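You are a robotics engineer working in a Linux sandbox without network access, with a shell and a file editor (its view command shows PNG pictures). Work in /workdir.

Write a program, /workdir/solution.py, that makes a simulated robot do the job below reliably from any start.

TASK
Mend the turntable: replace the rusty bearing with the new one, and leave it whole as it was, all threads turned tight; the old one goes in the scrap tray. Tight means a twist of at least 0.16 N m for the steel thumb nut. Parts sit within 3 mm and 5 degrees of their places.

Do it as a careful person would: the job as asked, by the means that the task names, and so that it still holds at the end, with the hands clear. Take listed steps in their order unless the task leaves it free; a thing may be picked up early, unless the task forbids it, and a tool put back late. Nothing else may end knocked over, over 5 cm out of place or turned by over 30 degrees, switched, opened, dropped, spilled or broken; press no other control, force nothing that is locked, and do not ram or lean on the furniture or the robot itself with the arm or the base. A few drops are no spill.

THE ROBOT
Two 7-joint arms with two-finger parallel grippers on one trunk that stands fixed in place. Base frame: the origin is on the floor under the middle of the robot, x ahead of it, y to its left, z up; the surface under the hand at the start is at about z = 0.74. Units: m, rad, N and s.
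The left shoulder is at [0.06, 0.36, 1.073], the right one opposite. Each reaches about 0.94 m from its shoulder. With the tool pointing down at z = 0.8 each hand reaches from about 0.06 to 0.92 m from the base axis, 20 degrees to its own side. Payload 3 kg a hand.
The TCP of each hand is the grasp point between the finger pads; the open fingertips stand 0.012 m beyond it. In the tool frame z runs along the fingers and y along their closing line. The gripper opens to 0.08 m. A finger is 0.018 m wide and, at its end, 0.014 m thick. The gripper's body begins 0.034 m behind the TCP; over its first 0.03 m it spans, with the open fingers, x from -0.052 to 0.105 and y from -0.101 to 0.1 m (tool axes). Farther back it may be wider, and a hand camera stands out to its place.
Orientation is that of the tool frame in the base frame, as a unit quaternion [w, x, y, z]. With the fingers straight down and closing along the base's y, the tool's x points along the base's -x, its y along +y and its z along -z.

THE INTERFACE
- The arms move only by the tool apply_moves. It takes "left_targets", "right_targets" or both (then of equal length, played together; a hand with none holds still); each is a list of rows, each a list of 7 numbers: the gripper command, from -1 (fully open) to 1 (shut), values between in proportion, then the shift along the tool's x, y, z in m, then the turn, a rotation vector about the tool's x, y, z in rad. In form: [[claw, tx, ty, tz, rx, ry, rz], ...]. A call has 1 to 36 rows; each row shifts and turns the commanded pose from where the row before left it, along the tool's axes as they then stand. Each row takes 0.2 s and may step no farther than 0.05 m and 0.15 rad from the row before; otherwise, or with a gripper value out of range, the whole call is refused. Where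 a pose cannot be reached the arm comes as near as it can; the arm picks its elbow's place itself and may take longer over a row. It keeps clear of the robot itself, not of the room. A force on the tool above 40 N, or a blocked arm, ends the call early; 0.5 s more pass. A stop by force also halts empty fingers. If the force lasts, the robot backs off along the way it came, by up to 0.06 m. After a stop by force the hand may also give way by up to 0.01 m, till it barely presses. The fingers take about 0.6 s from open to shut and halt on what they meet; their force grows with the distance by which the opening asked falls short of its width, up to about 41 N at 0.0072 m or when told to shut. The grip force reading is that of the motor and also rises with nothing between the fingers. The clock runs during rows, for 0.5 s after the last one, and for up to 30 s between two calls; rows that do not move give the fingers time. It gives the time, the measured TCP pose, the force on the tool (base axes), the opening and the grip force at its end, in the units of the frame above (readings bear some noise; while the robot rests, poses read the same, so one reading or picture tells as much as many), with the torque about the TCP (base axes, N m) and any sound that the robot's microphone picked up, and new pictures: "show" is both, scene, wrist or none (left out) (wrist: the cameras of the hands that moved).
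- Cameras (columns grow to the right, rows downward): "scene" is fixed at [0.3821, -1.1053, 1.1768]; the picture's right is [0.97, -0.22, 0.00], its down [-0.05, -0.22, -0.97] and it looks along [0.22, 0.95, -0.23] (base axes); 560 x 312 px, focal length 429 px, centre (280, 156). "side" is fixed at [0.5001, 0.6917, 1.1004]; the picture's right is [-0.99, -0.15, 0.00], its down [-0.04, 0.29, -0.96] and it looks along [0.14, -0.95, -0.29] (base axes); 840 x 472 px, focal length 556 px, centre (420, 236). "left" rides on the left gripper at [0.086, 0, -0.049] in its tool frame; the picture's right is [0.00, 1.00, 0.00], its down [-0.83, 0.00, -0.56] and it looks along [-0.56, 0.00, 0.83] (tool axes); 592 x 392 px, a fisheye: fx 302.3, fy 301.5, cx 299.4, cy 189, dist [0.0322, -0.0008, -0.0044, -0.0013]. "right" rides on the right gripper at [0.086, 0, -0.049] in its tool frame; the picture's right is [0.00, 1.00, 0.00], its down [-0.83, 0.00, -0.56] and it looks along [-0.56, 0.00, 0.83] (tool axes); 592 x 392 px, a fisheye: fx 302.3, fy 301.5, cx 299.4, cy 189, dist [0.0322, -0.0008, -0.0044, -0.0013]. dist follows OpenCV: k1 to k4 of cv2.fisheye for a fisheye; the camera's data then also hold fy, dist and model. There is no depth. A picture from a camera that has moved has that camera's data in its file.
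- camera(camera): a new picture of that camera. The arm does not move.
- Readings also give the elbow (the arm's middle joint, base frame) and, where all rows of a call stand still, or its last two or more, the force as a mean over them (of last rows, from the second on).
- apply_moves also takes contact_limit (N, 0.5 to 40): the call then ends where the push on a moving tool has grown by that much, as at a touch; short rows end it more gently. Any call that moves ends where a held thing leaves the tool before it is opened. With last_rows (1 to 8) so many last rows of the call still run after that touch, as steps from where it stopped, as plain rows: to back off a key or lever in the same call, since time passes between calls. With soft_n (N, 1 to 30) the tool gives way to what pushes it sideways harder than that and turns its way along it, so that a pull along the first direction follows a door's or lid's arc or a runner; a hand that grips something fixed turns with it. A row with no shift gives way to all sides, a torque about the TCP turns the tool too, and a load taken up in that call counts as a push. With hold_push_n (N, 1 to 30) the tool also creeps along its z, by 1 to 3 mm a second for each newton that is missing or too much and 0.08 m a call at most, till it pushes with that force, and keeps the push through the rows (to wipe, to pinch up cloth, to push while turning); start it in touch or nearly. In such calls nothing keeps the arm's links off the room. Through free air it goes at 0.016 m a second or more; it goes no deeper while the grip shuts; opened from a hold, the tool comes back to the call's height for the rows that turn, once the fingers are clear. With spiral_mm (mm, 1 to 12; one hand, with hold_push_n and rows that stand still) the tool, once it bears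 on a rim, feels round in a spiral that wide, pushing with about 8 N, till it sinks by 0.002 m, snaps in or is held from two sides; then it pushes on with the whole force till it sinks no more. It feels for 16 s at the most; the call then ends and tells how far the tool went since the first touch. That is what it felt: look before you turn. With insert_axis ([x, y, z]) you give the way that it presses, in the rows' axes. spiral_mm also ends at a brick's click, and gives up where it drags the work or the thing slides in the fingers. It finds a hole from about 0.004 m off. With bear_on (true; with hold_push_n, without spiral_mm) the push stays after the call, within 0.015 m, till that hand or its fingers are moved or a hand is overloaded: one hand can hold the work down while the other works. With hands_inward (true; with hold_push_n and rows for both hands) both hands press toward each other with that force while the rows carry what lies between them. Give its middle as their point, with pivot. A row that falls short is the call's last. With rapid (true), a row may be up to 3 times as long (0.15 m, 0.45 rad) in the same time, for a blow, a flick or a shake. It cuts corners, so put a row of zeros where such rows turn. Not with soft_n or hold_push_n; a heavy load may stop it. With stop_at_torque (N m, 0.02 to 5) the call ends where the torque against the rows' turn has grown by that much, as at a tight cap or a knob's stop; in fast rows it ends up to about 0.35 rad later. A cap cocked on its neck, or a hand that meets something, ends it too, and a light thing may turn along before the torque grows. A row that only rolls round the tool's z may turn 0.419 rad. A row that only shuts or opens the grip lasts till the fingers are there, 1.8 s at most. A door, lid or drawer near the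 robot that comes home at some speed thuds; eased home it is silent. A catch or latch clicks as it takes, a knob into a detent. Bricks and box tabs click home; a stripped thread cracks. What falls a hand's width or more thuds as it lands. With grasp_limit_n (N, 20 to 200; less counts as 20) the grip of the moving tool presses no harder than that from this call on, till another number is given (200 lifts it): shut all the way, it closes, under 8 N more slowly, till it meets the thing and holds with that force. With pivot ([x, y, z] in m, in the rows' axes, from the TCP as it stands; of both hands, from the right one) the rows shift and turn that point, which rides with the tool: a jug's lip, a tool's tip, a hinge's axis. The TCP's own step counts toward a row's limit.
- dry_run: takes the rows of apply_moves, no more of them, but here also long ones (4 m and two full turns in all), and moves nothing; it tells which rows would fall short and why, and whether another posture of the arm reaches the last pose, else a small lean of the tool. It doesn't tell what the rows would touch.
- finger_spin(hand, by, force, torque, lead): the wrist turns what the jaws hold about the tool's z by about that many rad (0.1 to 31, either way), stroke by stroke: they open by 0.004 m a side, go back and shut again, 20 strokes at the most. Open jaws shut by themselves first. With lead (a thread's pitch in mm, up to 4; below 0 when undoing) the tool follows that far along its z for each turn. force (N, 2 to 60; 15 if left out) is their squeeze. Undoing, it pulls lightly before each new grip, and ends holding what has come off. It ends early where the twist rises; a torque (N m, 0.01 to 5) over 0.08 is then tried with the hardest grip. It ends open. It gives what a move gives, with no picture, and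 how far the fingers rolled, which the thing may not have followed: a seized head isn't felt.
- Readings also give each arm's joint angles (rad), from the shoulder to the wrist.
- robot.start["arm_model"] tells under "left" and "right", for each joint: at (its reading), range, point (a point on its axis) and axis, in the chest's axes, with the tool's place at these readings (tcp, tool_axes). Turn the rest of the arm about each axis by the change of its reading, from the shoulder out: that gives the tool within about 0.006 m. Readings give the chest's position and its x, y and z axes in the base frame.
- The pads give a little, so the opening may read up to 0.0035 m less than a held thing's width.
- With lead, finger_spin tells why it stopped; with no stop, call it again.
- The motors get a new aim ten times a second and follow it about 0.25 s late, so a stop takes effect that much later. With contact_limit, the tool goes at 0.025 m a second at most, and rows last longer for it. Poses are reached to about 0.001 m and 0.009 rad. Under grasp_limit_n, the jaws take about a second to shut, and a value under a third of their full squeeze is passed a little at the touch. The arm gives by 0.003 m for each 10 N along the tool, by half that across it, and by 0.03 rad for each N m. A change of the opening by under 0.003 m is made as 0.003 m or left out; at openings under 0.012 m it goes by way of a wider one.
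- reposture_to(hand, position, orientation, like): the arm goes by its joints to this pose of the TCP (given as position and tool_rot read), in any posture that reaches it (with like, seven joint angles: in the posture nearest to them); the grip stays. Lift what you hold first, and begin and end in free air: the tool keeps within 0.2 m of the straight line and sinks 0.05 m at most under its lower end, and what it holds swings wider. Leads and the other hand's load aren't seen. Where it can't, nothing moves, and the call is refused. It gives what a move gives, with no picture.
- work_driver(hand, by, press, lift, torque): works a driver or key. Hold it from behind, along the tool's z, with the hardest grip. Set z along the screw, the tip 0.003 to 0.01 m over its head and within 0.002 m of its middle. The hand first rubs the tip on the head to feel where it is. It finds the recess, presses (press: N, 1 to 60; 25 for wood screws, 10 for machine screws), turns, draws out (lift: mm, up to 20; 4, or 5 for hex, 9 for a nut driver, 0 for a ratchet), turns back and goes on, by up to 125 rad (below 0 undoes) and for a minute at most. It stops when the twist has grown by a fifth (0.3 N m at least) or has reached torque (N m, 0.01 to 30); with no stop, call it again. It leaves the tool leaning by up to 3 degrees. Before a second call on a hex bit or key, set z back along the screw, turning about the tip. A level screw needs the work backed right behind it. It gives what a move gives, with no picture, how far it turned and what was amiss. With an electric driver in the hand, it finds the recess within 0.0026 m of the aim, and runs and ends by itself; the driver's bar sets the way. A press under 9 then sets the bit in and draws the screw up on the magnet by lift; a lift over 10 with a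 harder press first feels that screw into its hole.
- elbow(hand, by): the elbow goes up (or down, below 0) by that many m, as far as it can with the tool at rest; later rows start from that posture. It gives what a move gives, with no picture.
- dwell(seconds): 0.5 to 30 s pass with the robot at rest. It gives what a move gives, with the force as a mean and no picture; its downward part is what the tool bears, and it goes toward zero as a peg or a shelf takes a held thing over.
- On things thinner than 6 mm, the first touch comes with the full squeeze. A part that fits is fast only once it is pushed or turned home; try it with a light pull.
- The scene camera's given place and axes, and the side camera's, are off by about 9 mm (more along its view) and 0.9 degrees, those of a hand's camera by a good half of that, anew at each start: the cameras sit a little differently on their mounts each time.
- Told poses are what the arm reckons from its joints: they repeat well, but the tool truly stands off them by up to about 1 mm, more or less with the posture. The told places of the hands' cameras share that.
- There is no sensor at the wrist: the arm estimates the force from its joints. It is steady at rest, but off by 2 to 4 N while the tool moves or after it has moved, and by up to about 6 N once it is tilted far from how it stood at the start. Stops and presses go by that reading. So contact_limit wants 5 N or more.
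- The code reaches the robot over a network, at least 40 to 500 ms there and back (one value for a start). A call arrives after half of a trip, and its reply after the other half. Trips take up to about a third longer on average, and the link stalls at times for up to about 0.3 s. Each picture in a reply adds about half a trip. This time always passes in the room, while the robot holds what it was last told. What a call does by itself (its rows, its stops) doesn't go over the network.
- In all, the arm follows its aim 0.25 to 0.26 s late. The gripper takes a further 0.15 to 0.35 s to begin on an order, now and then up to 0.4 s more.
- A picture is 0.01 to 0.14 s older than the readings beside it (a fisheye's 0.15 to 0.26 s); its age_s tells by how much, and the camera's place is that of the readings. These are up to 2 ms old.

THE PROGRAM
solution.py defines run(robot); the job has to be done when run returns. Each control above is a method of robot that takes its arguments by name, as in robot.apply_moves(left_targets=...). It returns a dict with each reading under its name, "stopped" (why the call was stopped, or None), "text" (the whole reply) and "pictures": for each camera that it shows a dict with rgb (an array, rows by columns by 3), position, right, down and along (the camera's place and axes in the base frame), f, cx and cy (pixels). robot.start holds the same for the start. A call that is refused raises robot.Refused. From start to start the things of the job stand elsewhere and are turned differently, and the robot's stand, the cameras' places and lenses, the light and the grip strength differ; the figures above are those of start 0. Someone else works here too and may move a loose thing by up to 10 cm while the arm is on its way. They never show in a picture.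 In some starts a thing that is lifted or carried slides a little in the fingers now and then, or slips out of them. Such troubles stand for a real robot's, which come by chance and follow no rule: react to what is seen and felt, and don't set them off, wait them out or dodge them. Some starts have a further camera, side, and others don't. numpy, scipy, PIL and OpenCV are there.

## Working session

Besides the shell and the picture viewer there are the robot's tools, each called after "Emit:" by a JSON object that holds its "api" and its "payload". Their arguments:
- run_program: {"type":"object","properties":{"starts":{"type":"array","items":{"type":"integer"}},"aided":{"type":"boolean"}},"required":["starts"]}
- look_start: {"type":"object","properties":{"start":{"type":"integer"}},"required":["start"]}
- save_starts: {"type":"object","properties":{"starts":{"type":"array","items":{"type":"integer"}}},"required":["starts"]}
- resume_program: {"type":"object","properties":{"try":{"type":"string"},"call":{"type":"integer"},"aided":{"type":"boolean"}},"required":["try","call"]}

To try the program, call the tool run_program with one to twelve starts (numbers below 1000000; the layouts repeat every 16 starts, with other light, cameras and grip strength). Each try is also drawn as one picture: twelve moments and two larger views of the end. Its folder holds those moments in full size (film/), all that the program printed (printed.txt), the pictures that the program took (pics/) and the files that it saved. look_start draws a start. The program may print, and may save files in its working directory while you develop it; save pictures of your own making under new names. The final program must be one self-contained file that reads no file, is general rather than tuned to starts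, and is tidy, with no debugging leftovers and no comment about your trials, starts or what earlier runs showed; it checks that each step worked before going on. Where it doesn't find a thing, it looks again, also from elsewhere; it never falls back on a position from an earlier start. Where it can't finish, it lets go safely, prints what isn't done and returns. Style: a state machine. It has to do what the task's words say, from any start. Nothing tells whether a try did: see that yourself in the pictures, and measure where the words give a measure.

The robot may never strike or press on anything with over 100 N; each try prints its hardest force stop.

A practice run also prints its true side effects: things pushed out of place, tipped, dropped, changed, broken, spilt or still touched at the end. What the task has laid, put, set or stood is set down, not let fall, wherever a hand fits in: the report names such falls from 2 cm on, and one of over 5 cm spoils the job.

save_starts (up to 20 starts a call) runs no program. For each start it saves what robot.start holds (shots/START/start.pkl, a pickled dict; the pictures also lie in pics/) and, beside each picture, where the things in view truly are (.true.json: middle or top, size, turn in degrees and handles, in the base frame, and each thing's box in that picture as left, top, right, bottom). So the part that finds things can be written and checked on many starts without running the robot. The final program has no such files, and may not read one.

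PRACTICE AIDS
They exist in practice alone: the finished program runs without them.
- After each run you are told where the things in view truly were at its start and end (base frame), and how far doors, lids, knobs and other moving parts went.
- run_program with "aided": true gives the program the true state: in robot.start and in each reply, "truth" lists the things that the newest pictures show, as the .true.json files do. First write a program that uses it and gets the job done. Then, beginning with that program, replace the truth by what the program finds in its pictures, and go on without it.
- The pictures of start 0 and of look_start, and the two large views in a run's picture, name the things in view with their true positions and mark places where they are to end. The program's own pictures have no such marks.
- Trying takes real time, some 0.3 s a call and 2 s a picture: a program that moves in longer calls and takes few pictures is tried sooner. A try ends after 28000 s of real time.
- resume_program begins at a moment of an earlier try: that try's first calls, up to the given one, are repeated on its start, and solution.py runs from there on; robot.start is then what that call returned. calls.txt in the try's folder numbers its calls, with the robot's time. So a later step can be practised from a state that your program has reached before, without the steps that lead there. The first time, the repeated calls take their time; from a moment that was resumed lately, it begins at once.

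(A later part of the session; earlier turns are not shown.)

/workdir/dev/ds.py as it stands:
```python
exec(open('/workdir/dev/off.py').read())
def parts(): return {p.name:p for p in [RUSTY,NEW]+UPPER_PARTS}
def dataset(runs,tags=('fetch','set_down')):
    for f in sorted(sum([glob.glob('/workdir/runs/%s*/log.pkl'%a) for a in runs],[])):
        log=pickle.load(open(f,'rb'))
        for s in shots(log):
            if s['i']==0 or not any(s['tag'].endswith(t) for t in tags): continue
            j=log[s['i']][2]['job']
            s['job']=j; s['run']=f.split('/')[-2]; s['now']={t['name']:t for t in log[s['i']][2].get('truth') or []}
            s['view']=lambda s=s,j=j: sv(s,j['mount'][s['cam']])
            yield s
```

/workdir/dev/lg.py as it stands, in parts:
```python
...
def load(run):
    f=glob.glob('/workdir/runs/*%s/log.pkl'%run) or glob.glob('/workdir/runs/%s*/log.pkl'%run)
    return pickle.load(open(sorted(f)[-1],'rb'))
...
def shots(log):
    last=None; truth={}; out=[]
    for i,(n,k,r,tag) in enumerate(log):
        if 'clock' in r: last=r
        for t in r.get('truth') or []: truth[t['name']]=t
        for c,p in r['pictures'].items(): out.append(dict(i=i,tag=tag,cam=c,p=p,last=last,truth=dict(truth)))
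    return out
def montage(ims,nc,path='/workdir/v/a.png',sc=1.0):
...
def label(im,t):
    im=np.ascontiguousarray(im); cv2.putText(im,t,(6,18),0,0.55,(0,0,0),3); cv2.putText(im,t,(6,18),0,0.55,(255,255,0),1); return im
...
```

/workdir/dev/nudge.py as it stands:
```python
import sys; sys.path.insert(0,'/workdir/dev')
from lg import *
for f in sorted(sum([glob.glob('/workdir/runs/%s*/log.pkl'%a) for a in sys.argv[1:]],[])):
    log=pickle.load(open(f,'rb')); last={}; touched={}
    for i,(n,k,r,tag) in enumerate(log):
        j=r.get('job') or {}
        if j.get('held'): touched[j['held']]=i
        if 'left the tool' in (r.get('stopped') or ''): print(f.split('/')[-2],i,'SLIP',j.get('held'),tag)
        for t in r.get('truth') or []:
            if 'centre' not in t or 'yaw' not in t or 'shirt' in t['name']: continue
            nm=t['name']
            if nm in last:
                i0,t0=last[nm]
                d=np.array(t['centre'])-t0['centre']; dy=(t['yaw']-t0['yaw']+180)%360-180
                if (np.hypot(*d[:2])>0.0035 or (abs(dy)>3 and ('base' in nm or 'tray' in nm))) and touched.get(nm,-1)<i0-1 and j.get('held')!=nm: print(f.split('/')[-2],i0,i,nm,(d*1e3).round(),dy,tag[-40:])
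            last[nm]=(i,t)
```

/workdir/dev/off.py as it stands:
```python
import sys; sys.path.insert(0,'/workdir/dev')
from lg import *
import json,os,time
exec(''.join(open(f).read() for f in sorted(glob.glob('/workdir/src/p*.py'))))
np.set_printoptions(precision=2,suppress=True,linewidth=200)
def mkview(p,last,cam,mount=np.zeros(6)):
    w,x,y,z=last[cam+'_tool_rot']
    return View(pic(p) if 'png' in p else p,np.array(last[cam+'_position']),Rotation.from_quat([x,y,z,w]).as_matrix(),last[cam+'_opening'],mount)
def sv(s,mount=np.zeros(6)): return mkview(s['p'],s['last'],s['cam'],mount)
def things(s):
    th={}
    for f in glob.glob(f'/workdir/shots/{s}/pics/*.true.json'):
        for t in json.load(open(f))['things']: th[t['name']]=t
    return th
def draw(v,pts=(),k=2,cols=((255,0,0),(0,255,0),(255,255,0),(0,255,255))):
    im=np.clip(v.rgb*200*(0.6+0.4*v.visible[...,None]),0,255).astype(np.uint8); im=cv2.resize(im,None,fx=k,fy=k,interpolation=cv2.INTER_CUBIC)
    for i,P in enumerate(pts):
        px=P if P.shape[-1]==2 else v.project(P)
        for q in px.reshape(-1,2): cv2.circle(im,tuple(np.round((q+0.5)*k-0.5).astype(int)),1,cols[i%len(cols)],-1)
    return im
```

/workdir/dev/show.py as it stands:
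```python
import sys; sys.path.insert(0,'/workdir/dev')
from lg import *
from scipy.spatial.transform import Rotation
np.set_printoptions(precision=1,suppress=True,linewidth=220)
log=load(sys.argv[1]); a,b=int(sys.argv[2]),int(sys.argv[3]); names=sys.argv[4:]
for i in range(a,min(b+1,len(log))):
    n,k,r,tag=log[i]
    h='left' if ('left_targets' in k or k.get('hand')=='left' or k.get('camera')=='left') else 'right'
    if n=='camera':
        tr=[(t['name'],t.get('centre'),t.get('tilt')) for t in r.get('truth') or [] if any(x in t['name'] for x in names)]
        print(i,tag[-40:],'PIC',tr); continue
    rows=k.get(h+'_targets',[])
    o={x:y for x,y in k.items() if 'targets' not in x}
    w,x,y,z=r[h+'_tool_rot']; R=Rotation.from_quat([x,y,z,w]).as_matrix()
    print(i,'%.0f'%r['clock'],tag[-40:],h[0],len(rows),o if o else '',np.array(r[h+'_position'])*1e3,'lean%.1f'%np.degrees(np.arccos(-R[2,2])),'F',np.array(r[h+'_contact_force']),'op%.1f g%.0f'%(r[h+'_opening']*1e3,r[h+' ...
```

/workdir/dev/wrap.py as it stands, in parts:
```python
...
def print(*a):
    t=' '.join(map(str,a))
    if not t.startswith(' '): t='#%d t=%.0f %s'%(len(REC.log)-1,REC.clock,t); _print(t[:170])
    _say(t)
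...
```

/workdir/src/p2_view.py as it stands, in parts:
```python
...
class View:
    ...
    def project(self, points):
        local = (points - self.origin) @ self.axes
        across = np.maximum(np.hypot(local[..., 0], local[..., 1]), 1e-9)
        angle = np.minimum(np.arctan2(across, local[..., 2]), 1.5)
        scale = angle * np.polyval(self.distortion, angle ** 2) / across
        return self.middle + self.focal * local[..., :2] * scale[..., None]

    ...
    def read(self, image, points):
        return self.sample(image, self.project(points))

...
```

Emit:
{"api": "run_program", "payload": {"starts": [0,1,2,3,4,5,6,7,8,9], "aided": true}}

```text
start 0: the program ran to its end; ended at 317 s after 195 calls; force stops 0; side effects: turn worn was dropped, not set down; picture: runs/021_start0/film.png
truly, at the start (base frame, m): turntable base middle [0.719, -0.003, 0.802], turned -146.0 degrees; new bearing middle [0.629, 0.206, 0.75], turned -61.0 degrees; black index disc middle [0.719, -0.003, 0.791], turned -146.0 degrees; brass sleeve middle [0.719, -0.003, 0.807], turned -146.0 degrees; white platter middle [0.719, -0.003, 0.822], turned -146.0 degrees; blue collar middle [0.719, -0.003, 0.833], turned -146.0 degrees; steel thumb nut middle [0.719, -0.003, 0.847], turned -146.0 degrees; red dust cap middle [0.719, -0.003, 0.863], turned -146.0 degrees; rusty bearing middle [0.719, -0.003, 0.778], turned -146.0 degrees; turn scrap top [0.705, -0.151, 0.744], turned -73.0 degrees; folded teal t-shirt middle [0.555, -0.364, 0.771], turned -89.0 degrees; folded teal t-shirt middle [0.565, -0.36, 0.75], turned -91.0 degrees; trophy middle [0.715, -0.29, 0.766], turned -90.0 degrees; gift box middle [0.765, -0.4, 0.76], turned -90.0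 degrees; medal middle [0.785, -0.29, 0.749], turned -86.0 degrees; scrap tray middle [0.705, -0.151, 0.748], turned -73.0 degrees
truly, at the end (base frame, m): turntable base middle [0.719, -0.003, 0.802], turned -145.0 degrees; new bearing middle [0.629, 0.206, 0.75], turned -61.0 degrees; black index disc middle [0.654, 0.036, 0.768], turned -83.0 degrees; brass sleeve middle [0.454, -0.1, 0.75], turned 107.0 degrees; white platter middle [0.632, 0.031, 0.746], turned -98.0 degrees; blue collar middle [0.649, 0.07, 0.745], turned 139.0 degrees; steel thumb nut middle [0.683, 0.057, 0.747], turned 9.0 degrees; red dust cap middle [0.568, 0.127, 0.749], turned -118.0 degrees; rusty bearing middle [0.688, 0.008, 0.78], turned -152.0 degrees; turn scrap top [0.705, -0.151, 0.744], turned -73.0 degrees; scrap tray middle [0.705, -0.151, 0.748], turned -73.0 degrees; spares tray middle [0.629, 0.206, 0.748], turned -61.0 degrees; trophy middle [0.715, -0.29, 0.766], turned -90.0 degrees; medal middle [0.785, -0.29, 0.749], turned -86.0 degrees; orange cloth middle [0.811, 0.336, 0.755], its own corners [[0.779, 0.436, 0.741], [0.813, 0.362, 0.741], [0.888, 0.274, 0.741], [0.857, 0.375, 0.742]], 27% lying open; folded teal t-shirt middle [0.555, -0.364, 0.771], turned -89.0 degrees

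start 1: the program ran to its end; ended at 361 s after 206 calls; force stops 0; side effects: none; picture: runs/021_start1/film.png
truly, at the start (base frame, m): turntable base middle [0.626, -0.013, 0.802], turned -114.0 degrees; new bearing middle [0.655, 0.157, 0.75], turned -112.0 degrees; black index disc middle [0.626, -0.013, 0.791], turned -114.0 degrees; brass sleeve middle [0.626, -0.013, 0.807], turned -114.0 degrees; white platter middle [0.626, -0.013, 0.822], turned -114.0 degrees; blue collar middle [0.626, -0.013, 0.833], turned -114.0 degrees; steel thumb nut middle [0.626, -0.013, 0.847], turned -114.0 degrees; red dust cap middle [0.626, -0.013, 0.863], turned -114.0 degrees; rusty bearing middle [0.626, -0.013, 0.778], turned -114.0 degrees; turn scrap top [0.676, -0.212, 0.744], turned -53.0 degrees; spares tray middle [0.655, 0.157, 0.748], turned -112.0 degrees; folded teal t-shirt middle [0.555, -0.414, 0.771], turned -89.0 degrees; cube care case middle [0.58, 0.35, 0.752], turned -90.0 degrees; folded teal t-shirt middle [0.565, -0.41, 0.75], turned -91.0 degrees; orange cloth middle [0.811, 0.286, 0.755], its own corners [[0.779, 0.386, 0.741], [0.813, 0.312, 0.741], [0.888, 0.224, 0.741], [0.857, 0.325, 0.742]], 27% lying open; scrap tray middle [0.676, -0.212, 0.748], turned -53.0 degrees
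truly, at the end (base frame, m): turntable base middle [0.626, -0.013, 0.802], turned -114.0 degrees; new bearing middle [0.655, 0.157, 0.75], turned -112.0 degrees; black index disc middle [0.61, -0.058, 0.779], turned -102.0 degrees; brass sleeve middle [0.574, -0.033, 0.781], turned -107.0 degrees; white platter middle [0.526, 0.009, 0.746], turned -34.0 degrees; blue collar middle [0.517, -0.122, 0.745], turned -58.0 degrees; steel thumb nut middle [0.546, -0.041, 0.747], turned 180.0 degrees; red dust cap middle [0.564, -0.02, 0.748], turned -106.0 degrees; rusty bearing middle [0.627, -0.013, 0.778], turned -113.0 degrees; turn scrap top [0.676, -0.212, 0.744], turned -53.0 degrees; red oil dropper middle [0.503, 0.5, 0.771], turned -90.0 degrees; blue dropper cap middle [0.452, 0.5, 0.751], turned -90.0 degrees; spares tray middle [0.655, 0.157, 0.748], turned -112.0 degrees; yellow tension key middle [0.555, 0.5, 0.763], turned -90.0 degrees; scrap tray middle [0.676, -0.212, 0.748], turned -53.0 degrees; green tin lid middle [0.613, 0.5, 0.745], turned -90.0 degrees
#185 t=325 Setback in 'take_off': the fingers met something on the way down to the rusty bearing
#193 t=340 Setback in 'take_off': the fingers met something on the way down to the rusty bearing
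#201 t=355 Setback in 'take_off': the fingers met something on the way down to the rusty bearing
#201 t=355 Not done.

start 2: the program ran to its end; ended at 373 s after 187 calls; force stops 0; side effects: turn worn on the floor; turn worn was dropped, not set down; picture: runs/021_start2/film.png
truly, at the start (base frame, m): turntable base middle [0.738, 0.047, 0.802], turned -84.0 degrees; new bearing middle [0.713, 0.243, 0.75], turned -113.0 degrees; black index disc middle [0.738, 0.047, 0.791], turned -84.0 degrees; brass sleeve middle [0.738, 0.047, 0.807], turned -84.0 degrees; white platter middle [0.738, 0.047, 0.822], turned -84.0 degrees; blue collar middle [0.738, 0.047, 0.833], turned -84.0 degrees; steel thumb nut middle [0.738, 0.047, 0.847], turned -84.0 degrees; red dust cap middle [0.738, 0.047, 0.863], turned -84.0 degrees; rusty bearing middle [0.738, 0.047, 0.778], turned -84.0 degrees; turn scrap top [0.671, -0.107, 0.744], turned -117.0 degrees; folded teal t-shirt middle [0.605, -0.314, 0.771], turned -89.0 degrees; spares tray middle [0.713, 0.243, 0.748], turned -113.0 degrees; folded teal t-shirt middle [0.615, -0.31, 0.75], turned -91.0 degrees; trophy middle [0.765, -0.24, 0.766], turned -90.0 degrees; scrap tray middle [0.671, -0.107, 0.748], turned -117.0 degrees; cube care case middle [0.63, 0.45, 0.752], turned -90.0 degrees
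truly, at the end (base frame, m): turntable base middle [0.738, 0.047, 0.802], turned -84.0 degrees; new bearing middle [0.713, 0.243, 0.75], turned -113.0 degrees; black index disc middle [0.627, 0.104, 0.747], turned -146.0 degrees; brass sleeve middle [0.687, 0.136, 0.75], turned 131.0 degrees; white platter middle [0.62, 0.042, 0.746], turned -98.0 degrees; blue collar middle [0.497, 0.029, 0.745], turned -77.0 degrees; steel thumb nut middle [0.561, 0.078, 0.747], turned -24.0 degrees; red dust cap middle [0.529, 0.146, 0.749], turned 40.0 degrees; rusty bearing middle [-0.281, -1.157, 0.016], turned 58.0 degrees; turn scrap top [0.671, -0.107, 0.744], turned -117.0 degrees; scrap tray middle [0.671, -0.107, 0.748], turned -117.0 degrees; spares tray middle [0.713, 0.243, 0.748], turned -113.0 degrees; trophy middle [0.765, -0.24, 0.766], turned -90.0 degrees; medal middle [0.835, -0.24, 0.749], turned -86.0 degrees

start 3: the program ran to its end; ended at 339 s after 176 calls; force stops 0; side effects: turn sleeve on the floor; turn base is still touched; picture: runs/021_start3/film.png
truly, at the start (base frame, m): turntable base middle [0.588, 0.1, 0.802], turned -112.0 degrees; new bearing middle [0.634, 0.263, 0.75], turned -125.0 degrees; black index disc middle [0.588, 0.1, 0.791], turned -112.0 degrees; brass sleeve middle [0.588, 0.1, 0.807], turned -112.0 degrees; white platter middle [0.588, 0.1, 0.822], turned -112.0 degrees; blue collar middle [0.588, 0.1, 0.833], turned -112.0 degrees; steel thumb nut middle [0.588, 0.1, 0.847], turned -112.0 degrees; red dust cap middle [0.588, 0.1, 0.863], turned -112.0 degrees; rusty bearing middle [0.588, 0.1, 0.778], turned -112.0 degrees; turn scrap top [0.662, -0.065, 0.744], turned -101.0 degrees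; spares tray middle [0.634, 0.263, 0.748], turned -125.0 degrees; trophy middle [0.665, -0.19, 0.766], turned -90.0 degrees; folded teal t-shirt middle [0.505, -0.264, 0.771], turned -89.0 degrees; scrap tray middle [0.662, -0.065, 0.748], turned -101.0 degrees; folded teal t-shirt middle [0.515, -0.26, 0.75], turned -91.0 degrees; cube care case middle [0.53, 0.5, 0.752], turned -90.0 degrees
truly, at the end (base frame, m): turntable base middle [0.528, 0.062, 1.059], turned -115.0 degrees; new bearing middle [0.635, 0.263, 0.75], turned -124.0 degrees; black index disc middle [0.484, 0.053, 1.036], turned -118.0 degrees; brass sleeve middle [0.637, 0.693, 0.009], turned 111.0 degrees; white platter middle [0.499, 0.147, 0.746], turned -121.0 degrees; blue collar middle [0.425, 0.209, 0.745], turned -94.0 degrees; steel thumb nut middle [0.914, 0.037, 0.755], turned 151.0 degrees; red dust cap middle [0.364, 0.167, 0.748], turned -90.0 degrees; rusty bearing middle [0.528, 0.062, 1.035], turned -112.0 degrees; turn scrap top [0.662, -0.065, 0.744], turned -101.0 degrees; scrap tray middle [0.662, -0.065, 0.748], turned -101.0 degrees; spares tray middle [0.636, 0.264, 0.748], turned -124.0 degrees; trophy middle [0.665, -0.19, 0.766], turned -90.0 degrees; big cube core middle [0.57, -0.695, 0.779], turned -90.0 degrees; folded teal t-shirt middle [0.505, -0.264, 0.771], turned -89.0 degrees
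#33 t=63 Setback in 'park': the left hand did not get where it was sent (out of reach)
#108 t=215 Setback in 'park': the left hand did not get where it was sent (out of reach)
#171 t=331 The rusty bearing slipped out of the fingers.
#171 t=331 Not done.

start 4: the program ran to its end; ended at 338 s after 195 calls; force stops 0; side effects: turn worn was dropped, not set down; picture: runs/021_start4/film.png
truly, at the start (base frame, m): turntable base middle [0.756, 0.064, 0.802], turned -93.0 degrees; new bearing middle [0.708, 0.249, 0.75], turned -109.0 degrees; black index disc middle [0.756, 0.064, 0.791], turned -93.0 degrees; brass sleeve middle [0.756, 0.064, 0.807], turned -93.0 degrees; white platter middle [0.756, 0.064, 0.822], turned -93.0 degrees; blue collar middle [0.756, 0.064, 0.833], turned -93.0 degrees; steel thumb nut middle [0.756, 0.064, 0.847], turned -93.0 degrees; red dust cap middle [0.756, 0.064, 0.863], turned -93.0 degrees; rusty bearing middle [0.756, 0.064, 0.778], turned -93.0 degrees; turn scrap top [0.758, -0.09, 0.744], turned -88.0 degrees; folded teal t-shirt middle [0.655, -0.314, 0.771], turned -89.0 degrees; folded teal t-shirt middle [0.665, -0.31, 0.75], turned -91.0 degrees; spares tray middle [0.708, 0.249, 0.748], turned -109.0 degrees; cube care case middle [0.68, 0.45, 0.752], turned -90.0 degrees; scrap tray middle [0.758, -0.09, 0.748], turned -88.0 degrees; trophy middle [0.815, -0.24, 0.766], turned -90.0 degrees
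truly, at the end (base frame, m): turntable base middle [0.756, 0.064, 0.802], turned -93.0 degrees; new bearing middle [0.708, 0.249, 0.75], turned -109.0 degrees; black index disc middle [0.655, 0.164, 0.747], turned 122.0 degrees; brass sleeve middle [0.695, 0.16, 0.75], turned 165.0 degrees; white platter middle [0.658, 0.091, 0.755], turned -165.0 degrees; blue collar middle [0.645, -0.024, 0.745], turned -11.0 degrees; steel thumb nut middle [0.701, 0.066, 0.754], turned -156.0 degrees; red dust cap middle [0.672, 0.07, 0.748], turned -53.0 degrees; rusty bearing middle [0.626, 0.121, 0.752], turned -114.0 degrees; turn scrap top [0.758, -0.09, 0.744], turned -88.0 degrees; spares tray middle [0.708, 0.249, 0.748], turned -109.0 degrees; scrap tray middle [0.758, -0.09, 0.748], turned -88.0 degrees; cube care case middle [0.68, 0.45, 0.752], turned -90.0 degrees; orange cloth middle [0.911, 0.386, 0.755], its own corners [[0.879, 0.486, 0.741], [0.913, 0.412, 0.741], [0.987, 0.324, 0.741], [0.957, 0.425, 0.742]], 27% lying open; trophy middle [0.815, -0.24, 0.766], turned -90.0 degrees

start 5: the program ran to its end; ended at 360 s after 198 calls; force stops 0; side effects: turn nut on the floor; turn worn was dropped, not set down; picture: runs/021_start5/film.png
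truly, at the start (base frame, m): turntable base middle [0.62, -0.016, 0.802], turned -46.0 degrees; new bearing middle [0.681, 0.151, 0.75], turned -110.0 degrees; black index disc middle [0.62, -0.016, 0.791], turned -46.0 degrees; brass sleeve middle [0.62, -0.016, 0.807], turned -46.0 degrees; white platter middle [0.62, -0.016, 0.822], turned -46.0 degrees; blue collar middle [0.62, -0.016, 0.833], turned -46.0 degrees; steel thumb nut middle [0.62, -0.016, 0.847], turned -46.0 degrees; red dust cap middle [0.62, -0.016, 0.863], turned -46.0 degrees; rusty bearing middle [0.62, -0.016, 0.778], turned -46.0 degrees; turn scrap top [0.658, -0.178, 0.744], turned -75.0 degrees; folded teal t-shirt middle [0.505, -0.415, 0.771], turned -89.0 degrees; trophy middle [0.665, -0.34, 0.766], turned -90.0 degrees; folded teal t-shirt middle [0.515, -0.411, 0.75], turned -91.0 degrees; spares tray middle [0.681, 0.151, 0.748], turned -110.0 degrees; medal middle [0.735, -0.34, 0.749], turned -86.0 degrees; orange cloth middle [0.761, 0.286, 0.755], its own corners [[0.729, 0.386, 0.741], [0.763, 0.311, 0.741], [0.838, 0.224, 0.741], [0.808, 0.324, 0.742]], 27% lying open
truly, at the end (base frame, m): turntable base middle [0.62, -0.016, 0.802], turned -46.0 degrees; new bearing middle [0.681, 0.151, 0.75], turned -110.0 degrees; black index disc middle [0.535, -0.169, 0.747], turned 73.0 degrees; brass sleeve middle [0.549, -0.03, 0.749], turned -40.0 degrees; white platter middle [0.554, -0.095, 0.746], turned -82.0 degrees; blue collar middle [0.466, -0.203, 0.745], turned -59.0 degrees; steel thumb nut middle [0.306, -0.503, 0.007], turned -176.0 degrees; red dust cap middle [0.468, -0.166, 0.748], turned 128.0 degrees; rusty bearing middle [0.577, -0.028, 0.778], turned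 -44.0 degrees; turn scrap top [0.658, -0.178, 0.744], turned -75.0 degrees; scrap tray middle [0.658, -0.178, 0.748], turned -75.0 degrees; spares tray middle [0.681, 0.151, 0.748], turned -110.0 degrees; trophy middle [0.665, -0.34, 0.766], turned -90.0 degrees; red oil dropper middle [0.453, 0.5, 0.771], turned -90.0 degrees; blue dropper cap middle [0.402, 0.5, 0.751], turned -90.0 degrees; yellow tension key middle [0.505, 0.5, 0.763], turned -90.0 degrees
#105 t=202 Setback in 'park': the right hand did not get where it was sent (out of reach)

start 6: the program ran to its end; ended at 329 s after 195 calls; force stops 0; side effects: turn nut on the floor; turn worn was dropped, not set down; picture: runs/021_start6/film.png
truly, at the start (base frame, m): turntable base middle [0.633, 0.053, 0.802], turned -49.0 degrees; new bearing middle [0.661, 0.265, 0.75], turned -127.0 degrees; black index disc middle [0.633, 0.053, 0.791], turned -49.0 degrees; brass sleeve middle [0.633, 0.053, 0.807], turned -49.0 degrees; white platter middle [0.633, 0.053, 0.822], turned -49.0 degrees; blue collar middle [0.633, 0.053, 0.833], turned -49.0 degrees; steel thumb nut middle [0.633, 0.053, 0.847], turned -49.0 degrees; red dust cap middle [0.633, 0.053, 0.863], turned -49.0 degrees; rusty bearing middle [0.633, 0.053, 0.778], turned -49.0 degrees; turn scrap top [0.712, -0.096, 0.744], turned -75.0 degrees; spares tray middle [0.661, 0.265, 0.748], turned -127.0 degrees; cube care case middle [0.58, 0.45, 0.752], turned -90.0 degrees; folded teal t-shirt middle [0.555, -0.315, 0.771], turned -89.0 degrees; folded teal t-shirt middle [0.565, -0.311, 0.75], turned -91.0 degrees; trophy middle [0.715, -0.24, 0.766], turned -90.0 degrees; orange cloth middle [0.811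, 0.386, 0.755], its own corners [[0.779, 0.486, 0.741], [0.813, 0.411, 0.741], [0.888, 0.324, 0.741], [0.858, 0.424, 0.742]], 27% lying open
truly, at the end (base frame, m): turntable base middle [0.633, 0.053, 0.802], turned -49.0 degrees; new bearing middle [0.661, 0.265, 0.75], turned -127.0 degrees; black index disc middle [0.551, 0.059, 0.763], turned -169.0 degrees; brass sleeve middle [0.621, -0.069, 0.749], turned -73.0 degrees; white platter middle [0.483, 0.156, 0.746], turned -120.0 degrees; blue collar middle [0.586, 0.061, 0.777], turned -64.0 degrees; steel thumb nut middle [0.372, 0.092, 0.007], turned 99.0 degrees; red dust cap middle [0.571, 0.124, 0.748], turned -71.0 degrees; rusty bearing middle [0.587, 0.058, 0.789], turned -45.0 degrees; turn scrap top [0.712, -0.096, 0.744], turned -75.0 degrees; scrap tray middle [0.712, -0.096, 0.748], turned -75.0 degrees; spares tray middle [0.661, 0.265, 0.748], turned -127.0 degrees; trophy middle [0.715, -0.24, 0.766], turned -90.0 degrees; medal middle [0.785, -0.24, 0.749], turned -86.0 degrees; folded teal t-shirt middle [0.555, -0.315, 0.771], turned -89.0 degrees; folded teal t-shirt middle [0.565, -0.311, 0.75], turned -91.0 degrees

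start 7: the program ran to its end; ended at 341 s after 193 calls; force stops 0; side effects: turn worn was dropped, not set down; picture: runs/021_start7/film.png
truly, at the start (base frame, m): turntable base middle [0.599, 0.122, 0.802], turned -105.0 degrees; new bearing middle [0.65, 0.339, 0.75], turned -87.0 degrees; black index disc middle [0.599, 0.122, 0.791], turned -105.0 degrees; brass sleeve middle [0.599, 0.122, 0.807], turned -105.0 degrees; white platter middle [0.599, 0.122, 0.822], turned -105.0 degrees; blue collar middle [0.599, 0.122, 0.833], turned -105.0 degrees; steel thumb nut middle [0.599, 0.122, 0.847], turned -105.0 degrees; red dust cap middle [0.599, 0.122, 0.863], turned -105.0 degrees; rusty bearing middle [0.599, 0.122, 0.778], turned -105.0 degrees; turn scrap top [0.671, -0.047, 0.744], turned -110.0 degrees; spares tray middle [0.65, 0.339, 0.748], turned -87.0 degrees; folded teal t-shirt middle [0.505, -0.265, 0.771], turned -89.0 degrees; trophy middle [0.665, -0.19, 0.766], turned -90.0 degrees; folded teal t-shirt middle [0.515, -0.261, 0.75], turned -91.0 degrees; orange cloth middle [0.761, 0.436, 0.755], its own corners [[0.729, 0.536, 0.741], [0.763, 0.461, 0.741], [0.838, 0.374, 0.741], [0.808, 0.474, 0.742]], 27% lying open; cube care case middle [0.53, 0.5, 0.752], turned -90.0 degrees
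truly, at the end (base frame, m): turntable base middle [0.599, 0.122, 0.802], turned -105.0 degrees; new bearing middle [0.65, 0.339, 0.75], turned -87.0 degrees; black index disc middle [0.505, 0.09, 0.756], turned 160.0 degrees; brass sleeve middle [0.531, 0.068, 0.751], turned -81.0 degrees; white platter middle [0.539, 0.188, 0.746], turned 170.0 degrees; blue collar middle [0.414, 0.279, 0.745], turned -110.0 degrees; steel thumb nut middle [0.532, 0.131, 0.747], turned 9.0 degrees; red dust cap middle [0.463, 0.171, 0.748], turned -100.0 degrees; rusty bearing middle [0.566, 0.146, 0.778], turned -146.0 degrees; turn scrap top [0.671, -0.047, 0.744], turned -110.0 degrees; spares tray middle [0.65, 0.339, 0.748], turned -87.0 degrees; scrap tray middle [0.671, -0.047, 0.748], turned -110.0 degrees; trophy middle [0.665, -0.19, 0.766], turned -90.0 degrees; orange cloth middle [0.761, 0.436, 0.755], its own corners [[0.729, 0.536, 0.741], [0.763, 0.461, 0.741], [0.838, 0.374, 0.741], [0.808, 0.474, 0.742]], 27% lying open; cube care case middle [0.53, 0.5, 0.752], turned -90.0 degrees; medal middle [0.735, -0.19, 0.749], turned -86.0 degrees
#118 t=216 Setback in 'park': the left hand did not get where it was sent (out of reach)

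start 8: the program ran to its end; ended at 325 s after 190 calls; force stops 0; side effects: turn disc on the floor; turn nut on the floor; turn worn was dropped, not set down; picture: runs/021_start8/film.png
truly, at the start (base frame, m): turntable base middle [0.551, 0.101, 0.802], turned -115.0 degrees; new bearing middle [0.775, 0.182, 0.75], turned -123.0 degrees; black index disc middle [0.551, 0.101, 0.791], turned -115.0 degrees; brass sleeve middle [0.551, 0.101, 0.807], turned -115.0 degrees; white platter middle [0.551, 0.101, 0.822], turned -115.0 degrees; blue collar middle [0.551, 0.101, 0.833], turned -115.0 degrees; steel thumb nut middle [0.551, 0.101, 0.847], turned -115.0 degrees; red dust cap middle [0.551, 0.101, 0.863], turned -115.0 degrees; rusty bearing middle [0.551, 0.101, 0.778], turned -115.0 degrees; turn scrap top [0.713, -0.043, 0.744], turned -77.0 degrees; cube care case middle [0.63, 0.45, 0.752], turned -90.0 degrees; scrap tray middle [0.713, -0.043, 0.748], turned -77.0 degrees; red oil dropper middle [0.553, 0.6, 0.771], turned -90.0 degrees; yellow tension key middle [0.605, 0.6, 0.763], turned -90.0 degrees; trophy middle [0.765, -0.24, 0.766], turned -90.0 degrees; folded teal t-shirt middle [0.605, -0.315, 0.771], turned -89.0 degrees
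truly, at the end (base frame, m): turntable base middle [0.551, 0.101, 0.802], turned -115.0 degrees; new bearing middle [0.775, 0.182, 0.75], turned -123.0 degrees; black index disc middle [-1.137, 0.335, 0.023], turned -35.0 degrees; brass sleeve middle [0.587, -0.103, 0.75], turned 155.0 degrees; white platter middle [0.55, 0.164, 0.778], turned 93.0 degrees; blue collar middle [0.494, 0.335, 0.745], turned -85.0 degrees; steel thumb nut middle [0.235, 0.225, 0.007], turned 105.0 degrees; red dust cap middle [0.541, 0.072, 0.78], turned -115.0 degrees; rusty bearing middle [0.556, 0.048, 0.788], turned -145.0 degrees; turn scrap top [0.713, -0.043, 0.744], turned -77.0 degrees; scrap tray middle [0.713, -0.043, 0.748], turned -77.0 degrees; spares tray middle [0.775, 0.182, 0.748], turned -123.0 degrees; trophy middle [0.765, -0.24, 0.766], turned -90.0 degrees; folded teal t-shirt middle [0.605, -0.315, 0.771], turned -89.0 degrees; folded teal t-shirt middle [0.615, -0.311, 0.75], turned -91.0 degrees; medal middle [0.835, -0.24, 0.749], turned -86.0 degrees
#96 t=178 Setback in 'park': the left hand did not get where it was sent (out of reach)

start 9: the program ran to its end; ended at 358 s after 198 calls; force stops 0; side effects: turn worn was dropped, not set down; picture: runs/021_start9/film.png
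truly, at the start (base frame, m): turntable base middle [0.543, -0.043, 0.802], turned -90.0 degrees; new bearing middle [0.521, 0.151, 0.75], turned -103.0 degrees; black index disc middle [0.543, -0.043, 0.791], turned -90.0 degrees; brass sleeve middle [0.543, -0.043, 0.807], turned -90.0 degrees; white platter middle [0.543, -0.043, 0.822], turned -90.0 degrees; blue collar middle [0.543, -0.043, 0.833], turned -90.0 degrees; steel thumb nut middle [0.543, -0.043, 0.847], turned -90.0 degrees; red dust cap middle [0.543, -0.043, 0.863], turned -90.0 degrees; rusty bearing middle [0.543, -0.043, 0.778], turned -90.0 degrees; turn scrap top [0.532, -0.167, 0.744], turned -91.0 degrees; spares tray middle [0.521, 0.151, 0.748], turned -103.0 degrees; trophy middle [0.615, -0.34, 0.766], turned -90.0 degrees; medal middle [0.685, -0.34, 0.749], turned -86.0 degrees; cube care case middle [0.48, 0.35, 0.752], turned -90.0 degrees; scrap tray middle [0.532, -0.167, 0.748], turned -91.0 degrees; gift box middle [0.665, -0.45, 0.76], turned -90.0 degrees
truly, at the end (base frame, m): turntable base middle [0.543, -0.043, 0.802], turned -90.0 degrees; new bearing middle [0.521, 0.151, 0.75], turned -103.0 degrees; black index disc middle [0.443, -0.057, 0.753], turned -56.0 degrees; brass sleeve middle [0.48, -0.046, 0.749], turned -83.0 degrees; white platter middle [0.444, -0.176, 0.746], turned 79.0 degrees; blue collar middle [0.461, -0.029, 0.745], turned -60.0 degrees; steel thumb nut middle [0.437, -0.095, 0.747], turned -144.0 degrees; red dust cap middle [0.335, -0.171, 0.748], turned -25.0 degrees; rusty bearing middle [0.501, -0.06, 0.778], turned -89.0 degrees; turn scrap top [0.532, -0.167, 0.744], turned -90.0 degrees; scrap tray middle [0.532, -0.167, 0.748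], turned -90.0 degrees; spares tray middle [0.521, 0.151, 0.748], turned -103.0 degrees; trophy middle [0.615, -0.34, 0.766], turned -90.0 degrees; red oil dropper middle [0.403, 0.5, 0.771], turned -90.0 degrees; medal middle [0.685, -0.34, 0.749], turned -86.0 degrees; yellow tension key middle [0.455, 0.5, 0.763], turned -90.0 degrees
#38 t=72 Setback in 'park': the right hand did not get where it was sent (out of reach)
```

```bash
cd /workdir && grep -h DROP runs/021_start*/notes.txt | sort -k2,3 -s | awk '{$1="";print}' | cut -c1-90; python3 dev/nudge.py 021 | grep SLIP; python3 dev/show.py 021_start3 165 172 rusty; grep -h thud runs/021_start*/notes.txt | wc -l
```

```text
 black index disc 0.56 [0.654, 0.036, 0.768] 155 0.075
 black index disc 0.07 [0.61, -0.058, 0.779] 0 0.048
 black index disc 0.64 [0.629, 0.106, 0.747] 180 0.123
 black index disc 0.85 [0.544, 0.088, 0.779] 0 0.046
 black index disc 0.86 [0.655, 0.164, 0.747] 0 0.142
 black index disc 0.06 [0.535, -0.169, 0.747] 0 0.175
 black index disc 0.42 [0.551, 0.059, 0.763] 122 0.082
 black index disc 0.39 [0.505, 0.09, 0.756] 25 0.099
 black index disc 0.63 [0.544, 0.051, 0.796] 90 0.05
 black index disc 0.41 [0.443, -0.057, 0.753] 164 0.1
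 blue collar 0.66 [0.648, 0.066, 0.745] 0 0.099
 blue collar 0.34 [0.517, -0.122, 0.745] 180 0.154
 blue collar 0.88 [0.497, 0.029, 0.745] 0 0.24
 blue collar 0.75 [0.425, 0.209, 0.745] 0 0.196
 blue collar 0.3 [0.645, -0.024, 0.745] 0 0.142
 blue collar 0.57 [0.601, -0.029, 0.833] 0 0.023
 blue collar 0.64 [0.587, 0.06, 0.777] 0 0.046
 blue collar 0.47 [0.414, 0.279, 0.745] 0 0.242
 blue collar 0.4 [0.494, 0.335, 0.745] 0 0.241
 blue collar 0.56 [0.462, -0.028, 0.745] 0 0.082
 brass sleeve 0.65 [0.454, -0.1, 0.75] 90 0.282
 brass sleeve 0.74 [0.574, -0.033, 0.781] 0 0.055
 brass sleeve 0.11 [0.687, 0.136, 0.75] 90 0.102
 brass sleeve 0.88 [0.637, 0.693, 0.009] 180 0.594
 brass sleeve 0.07 [0.693, 0.161, 0.75] 90 0.116
 brass sleeve 0.92 [0.55, -0.03, 0.749] 0 0.071
 brass sleeve 0.44 [0.598, 0.051, 0.792] 12 0.035
 brass sleeve 0.06 [0.555, 0.12, 0.781] 0 0.044
 brass sleeve 0.38 [0.559, 0.034, 0.782] 90 0.067
 brass sleeve 0.73 [0.48, -0.046, 0.749] 0 0.062
 red dust cap 0.19 [0.568, 0.127, 0.749] 135 0.199
 red dust cap 0.79 [0.556, -0.014, 0.748] 0 0.07
 red dust cap 0.45 [0.529, 0.146, 0.749] 135 0.23
 red dust cap 0.61 [0.364, 0.167, 0.748] 180 0.234
 red dust cap 0.46 [0.676, 0.086, 0.748] 88 0.083
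 red dust cap 0.29 [0.468, -0.166, 0.748] 180 0.213
 red dust cap 0.3 [0.571, 0.124, 0.748] 0 0.094
 red dust cap 0.29 [0.463, 0.171, 0.748] 90 0.144
 red dust cap 0.55 [0.545, 0.067, 0.78] 0 0.034
 red dust cap 0.37 [0.335, -0.171, 0.748] 88 0.244
 rusty bearing 0.34 [0.688, 0.008, 0.78] 6 0.033
 rusty bearing 0.79 [-0.261, -1.124, 0.016] 90 1.537
 rusty bearing 0.28 [0.626, 0.121, 0.752] 23 0.142
 rusty bearing 0.07 [0.577, -0.028, 0.778] 0 0.044
 rusty bearing 0.5 [0.587, 0.058, 0.789] 0 0.046
 rusty bearing 0.4 [0.566, 0.146, 0.778] 180 0.039
 rusty bearing 0.16 [0.556, 0.048, 0.788] 90 0.053
 rusty bearing 0.32 [0.501, -0.06, 0.778] 0 0.045
 steel thumb nut 0.67 [0.683, 0.057, 0.747] 0 0.07
 steel thumb nut 0.94 [0.546, -0.041, 0.747] 0 0.085
 steel thumb nut 0.77 [0.561, 0.078, 0.747] 180 0.178
 steel thumb nut 0.27 [0.914, 0.037, 0.755] 90 0.332
 steel thumb nut 0.21 [0.701, 0.068, 0.754] 62 0.055
 steel thumb nut 0.85 [0.306, -0.503, 0.007] 180 0.579
 steel thumb nut 0.41 [0.372, 0.092, 0.007] 0 0.264
 steel thumb nut 0.9 [0.532, 0.131, 0.747] 180 0.067
 steel thumb nut 0.52 [0.235, 0.225, 0.007] 180 0.339
 steel thumb nut 0.6 [0.439, -0.096, 0.747] 0 0.116
 white platter 0.44 [0.644, 0.012, 0.767] 123 0.076
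 white platter 0.21 [0.526, 0.009, 0.746] 180 0.102
 white platter 0.39 [0.62, 0.042, 0.746] 180 0.116
 white platter 0.35 [0.499, 0.147, 0.746] 180 0.1
 white platter 0.84 [0.658, 0.093, 0.755] 19 0.102
 white platter 0.85 [0.554, -0.095, 0.746] 180 0.103
 white platter 0.65 [0.483, 0.156, 0.746] 0 0.182
 white platter 0.6 [0.539, 0.186, 0.746] 180 0.086
 white platter 0.28 [0.55, 0.164, 0.778] 180 0.064
 white platter 0.35 [0.444, -0.176, 0.746] 180 0.166
021_start3 171 SLIP rusty bearing take_off/feel_to/lift_to/move/play
165 park PIC [('rusty bearing', [0.588, 0.1, 0.778], 0)]
166 320 take_off/hover/travel/move/play l 4  [588.1 101.7 895.9] lean45.1 F [-1.3 -0.1  2.1] op49.7 g0 
167 take_off/hover PIC [('rusty bearing', [0.588, 0.1, 0.778], 0)]
168 322 take_off/move/play l 1  [588.2 100.4 891.6] lean45.1 F [-1.5 -0.5  1.5] op49.7 g0 
169 327 e_off/close_on/feel_to/lift_to/move/play l 21 {'contact_limit': 8} [587.8 100.5 790.6] lean45.1 F [-1.3 -0.6  1.6] op49.7 g0 
170 329 take_off/close_on/grip/play l 1 {'grasp_limit_n': 200} [587.9 100.1 790.7] lean45.1 F [-1.6 -0.6  1.1] op30.8 g44 
171 331 take_off/feel_to/lift_to/move/play l 21 {'contact_limit': 15} [587.9 100.7 823.3] lean44.9 F [-1.7 -0.5  0.9] op9.7 g44 stopped in row 7 (left hand): the held thing left the tool; the commanded pose is now the 
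172 333 up/look_down_on/travel/lift_to/move/play l 3  [588.6 100.9 892.8] lean44.9 F [ -0.9   0.8 -21. ] op9.7 g44 
39
```

```bash
cd /workdir && cat > dev/drops.py <<'E'
exec(open('/workdir/dev/ds.py').read())
import re
def drops(run='021'):
    P=parts()
    for f in sorted(glob.glob('/workdir/runs/%s*/log.pkl'%run)):
        log=pickle.load(open(f,'rb')); S=[s for s in shots(log) if s['i']]
        for k,s in enumerate(S):
            if log[s['i']-2][0]=='dwell' or log[s['i']-3][0]=='dwell' and log[s['i']-1][0]!='camera' and log[s['i']-2][0]!='camera':
                grp=[s]
                for t in S[k+1:k+5]:
                    if t['tag'].startswith('park'): grp.append(t)
                    else: break
                held=[log[i][2]['job']['held'] for i in range(s['i']-8,s['i']) if log[i][2].get('job',{}).get('held')]
                if len(grp)<5 or not held: continue
                j=log[s['i']][2]['job']; name=held[-1]; t=grp[-1]['truth'][name]
                if t['centre'][2]<0.7: continue
                yield dict(run=f.split('/')[-2],i=s['i'],part=P[name],truth=t,all=grp[-1]['truth'],job=j,shots=grp,views=lambda grp=grp,j=j:[sv(g,j['mount'][g['cam']]) for g in grp])
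def crop(v,c,r=40,k=3,pts=()):
    im=draw(v,pts,k); x,y=np.round(v.project(np.array(c))*k).astype(int)+r*k
    im=np.pad(im,((r*k,r*k),(r*k,r*k),(0,0))); x=np.clip(x,r*k,im.shape[1]-r*k); y=np.clip(y,r*k,im.shape[0]-r*k)
    return im[y-r*k:y+r*k,x-r*k:x+r*k].copy()
E
cat > /tmp/a.py <<'E'
exec(open('/workdir/dev/drops.py').read())
D=sorted(drops(),key=lambda d:(d['part'].name,d['truth']['tilt'])); print(len(D))
pickle.dump([{k:v for k,v in d.items() if k not in('views','part')}|{'name':d['part'].name} for d in D],open('/tmp/drops.pkl','wb'))
ims=[label(crop(d['views']()[4],d['truth']['centre'],44,2),'%d %d'%(k,d['truth']['tilt'])) for k,d in enumerate(D)]
montage(ims,9)
E
python3 /tmp/a.py
```

```text
58
```

View /workdir/v/a.png

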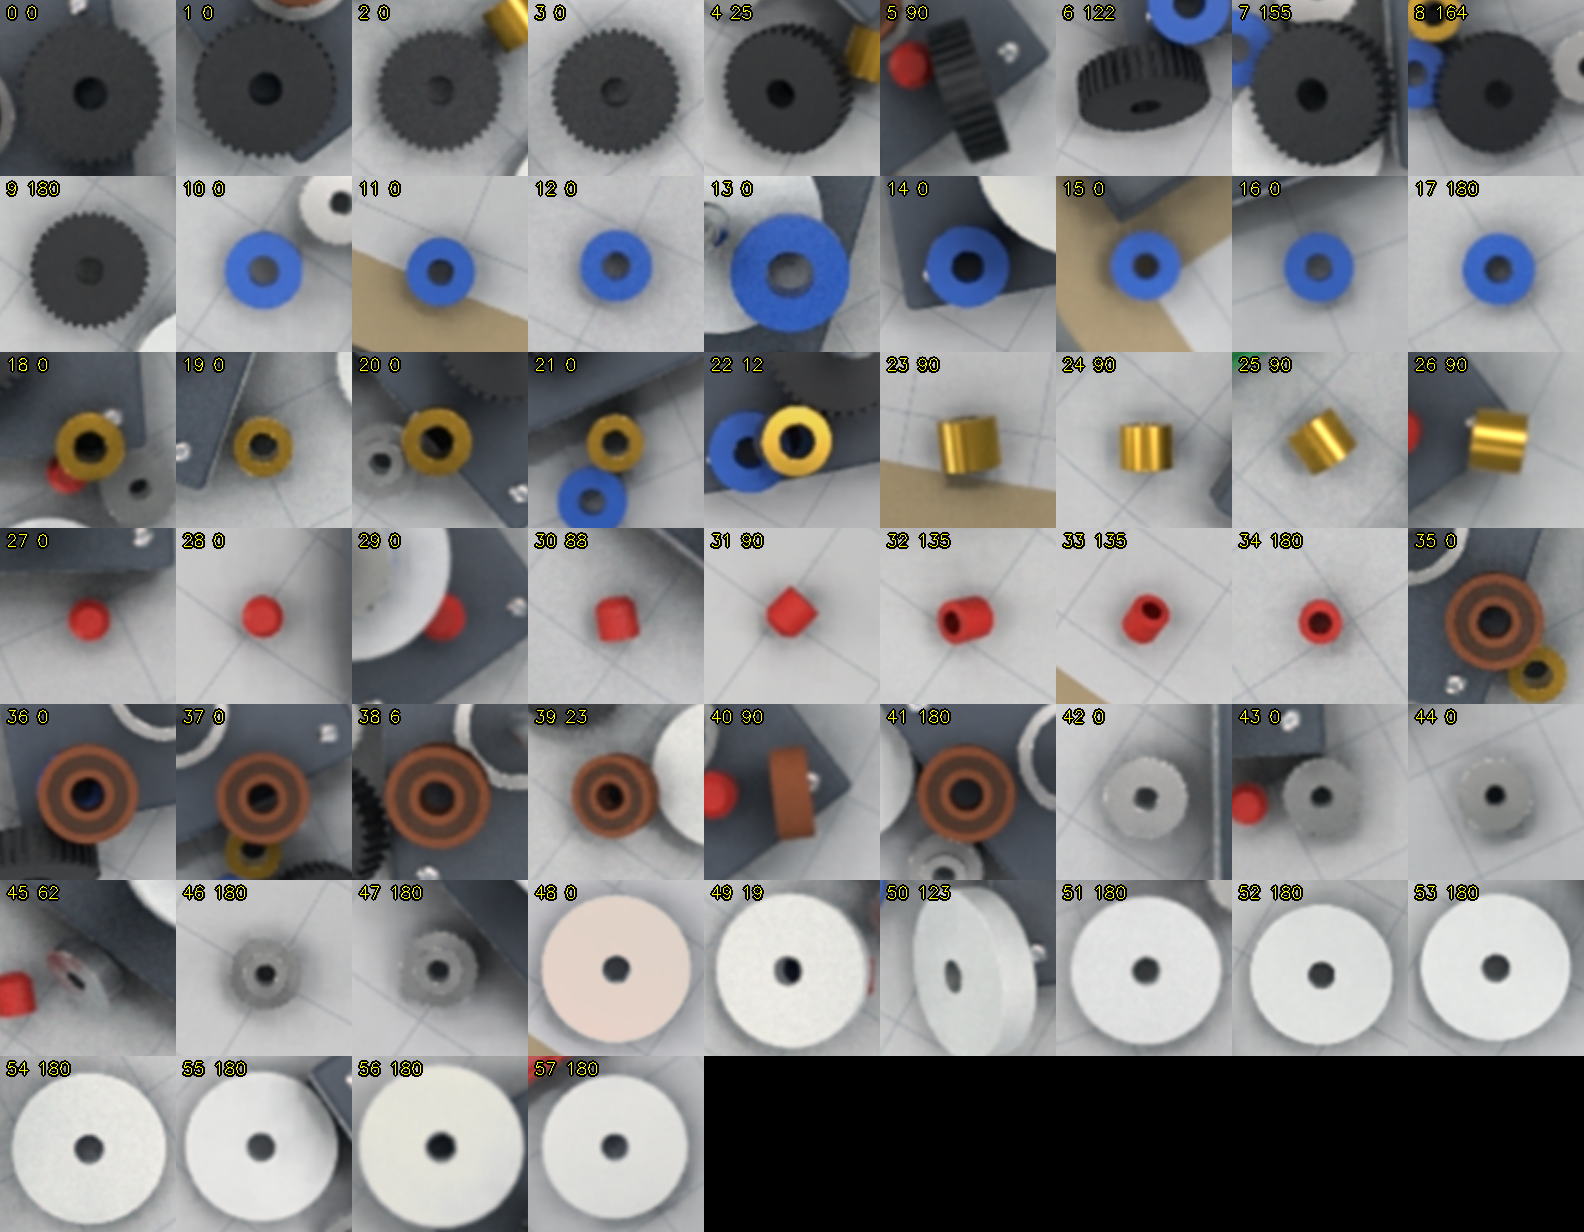

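```bash
cd /workdir && cp -r src /tmp/src_020 && cat > /tmp/a.py <<'E'
exec(open('/workdir/dev/drops.py').read())
D=pickle.load(open('/tmp/drops.pkl','rb'))
ims=[]
for k in (5,6,26,30,31,32,45,46,47,50,44,43):
    d=D[k]
    for g in d['shots'][2:]: ims.append(label(crop(sv(g,d['job']['mount'][g['cam']]),d['truth']['centre'],36,3),'%d'%k))
montage(ims,6)
E
python3 /tmp/a.py
```

```text
(no output)
```

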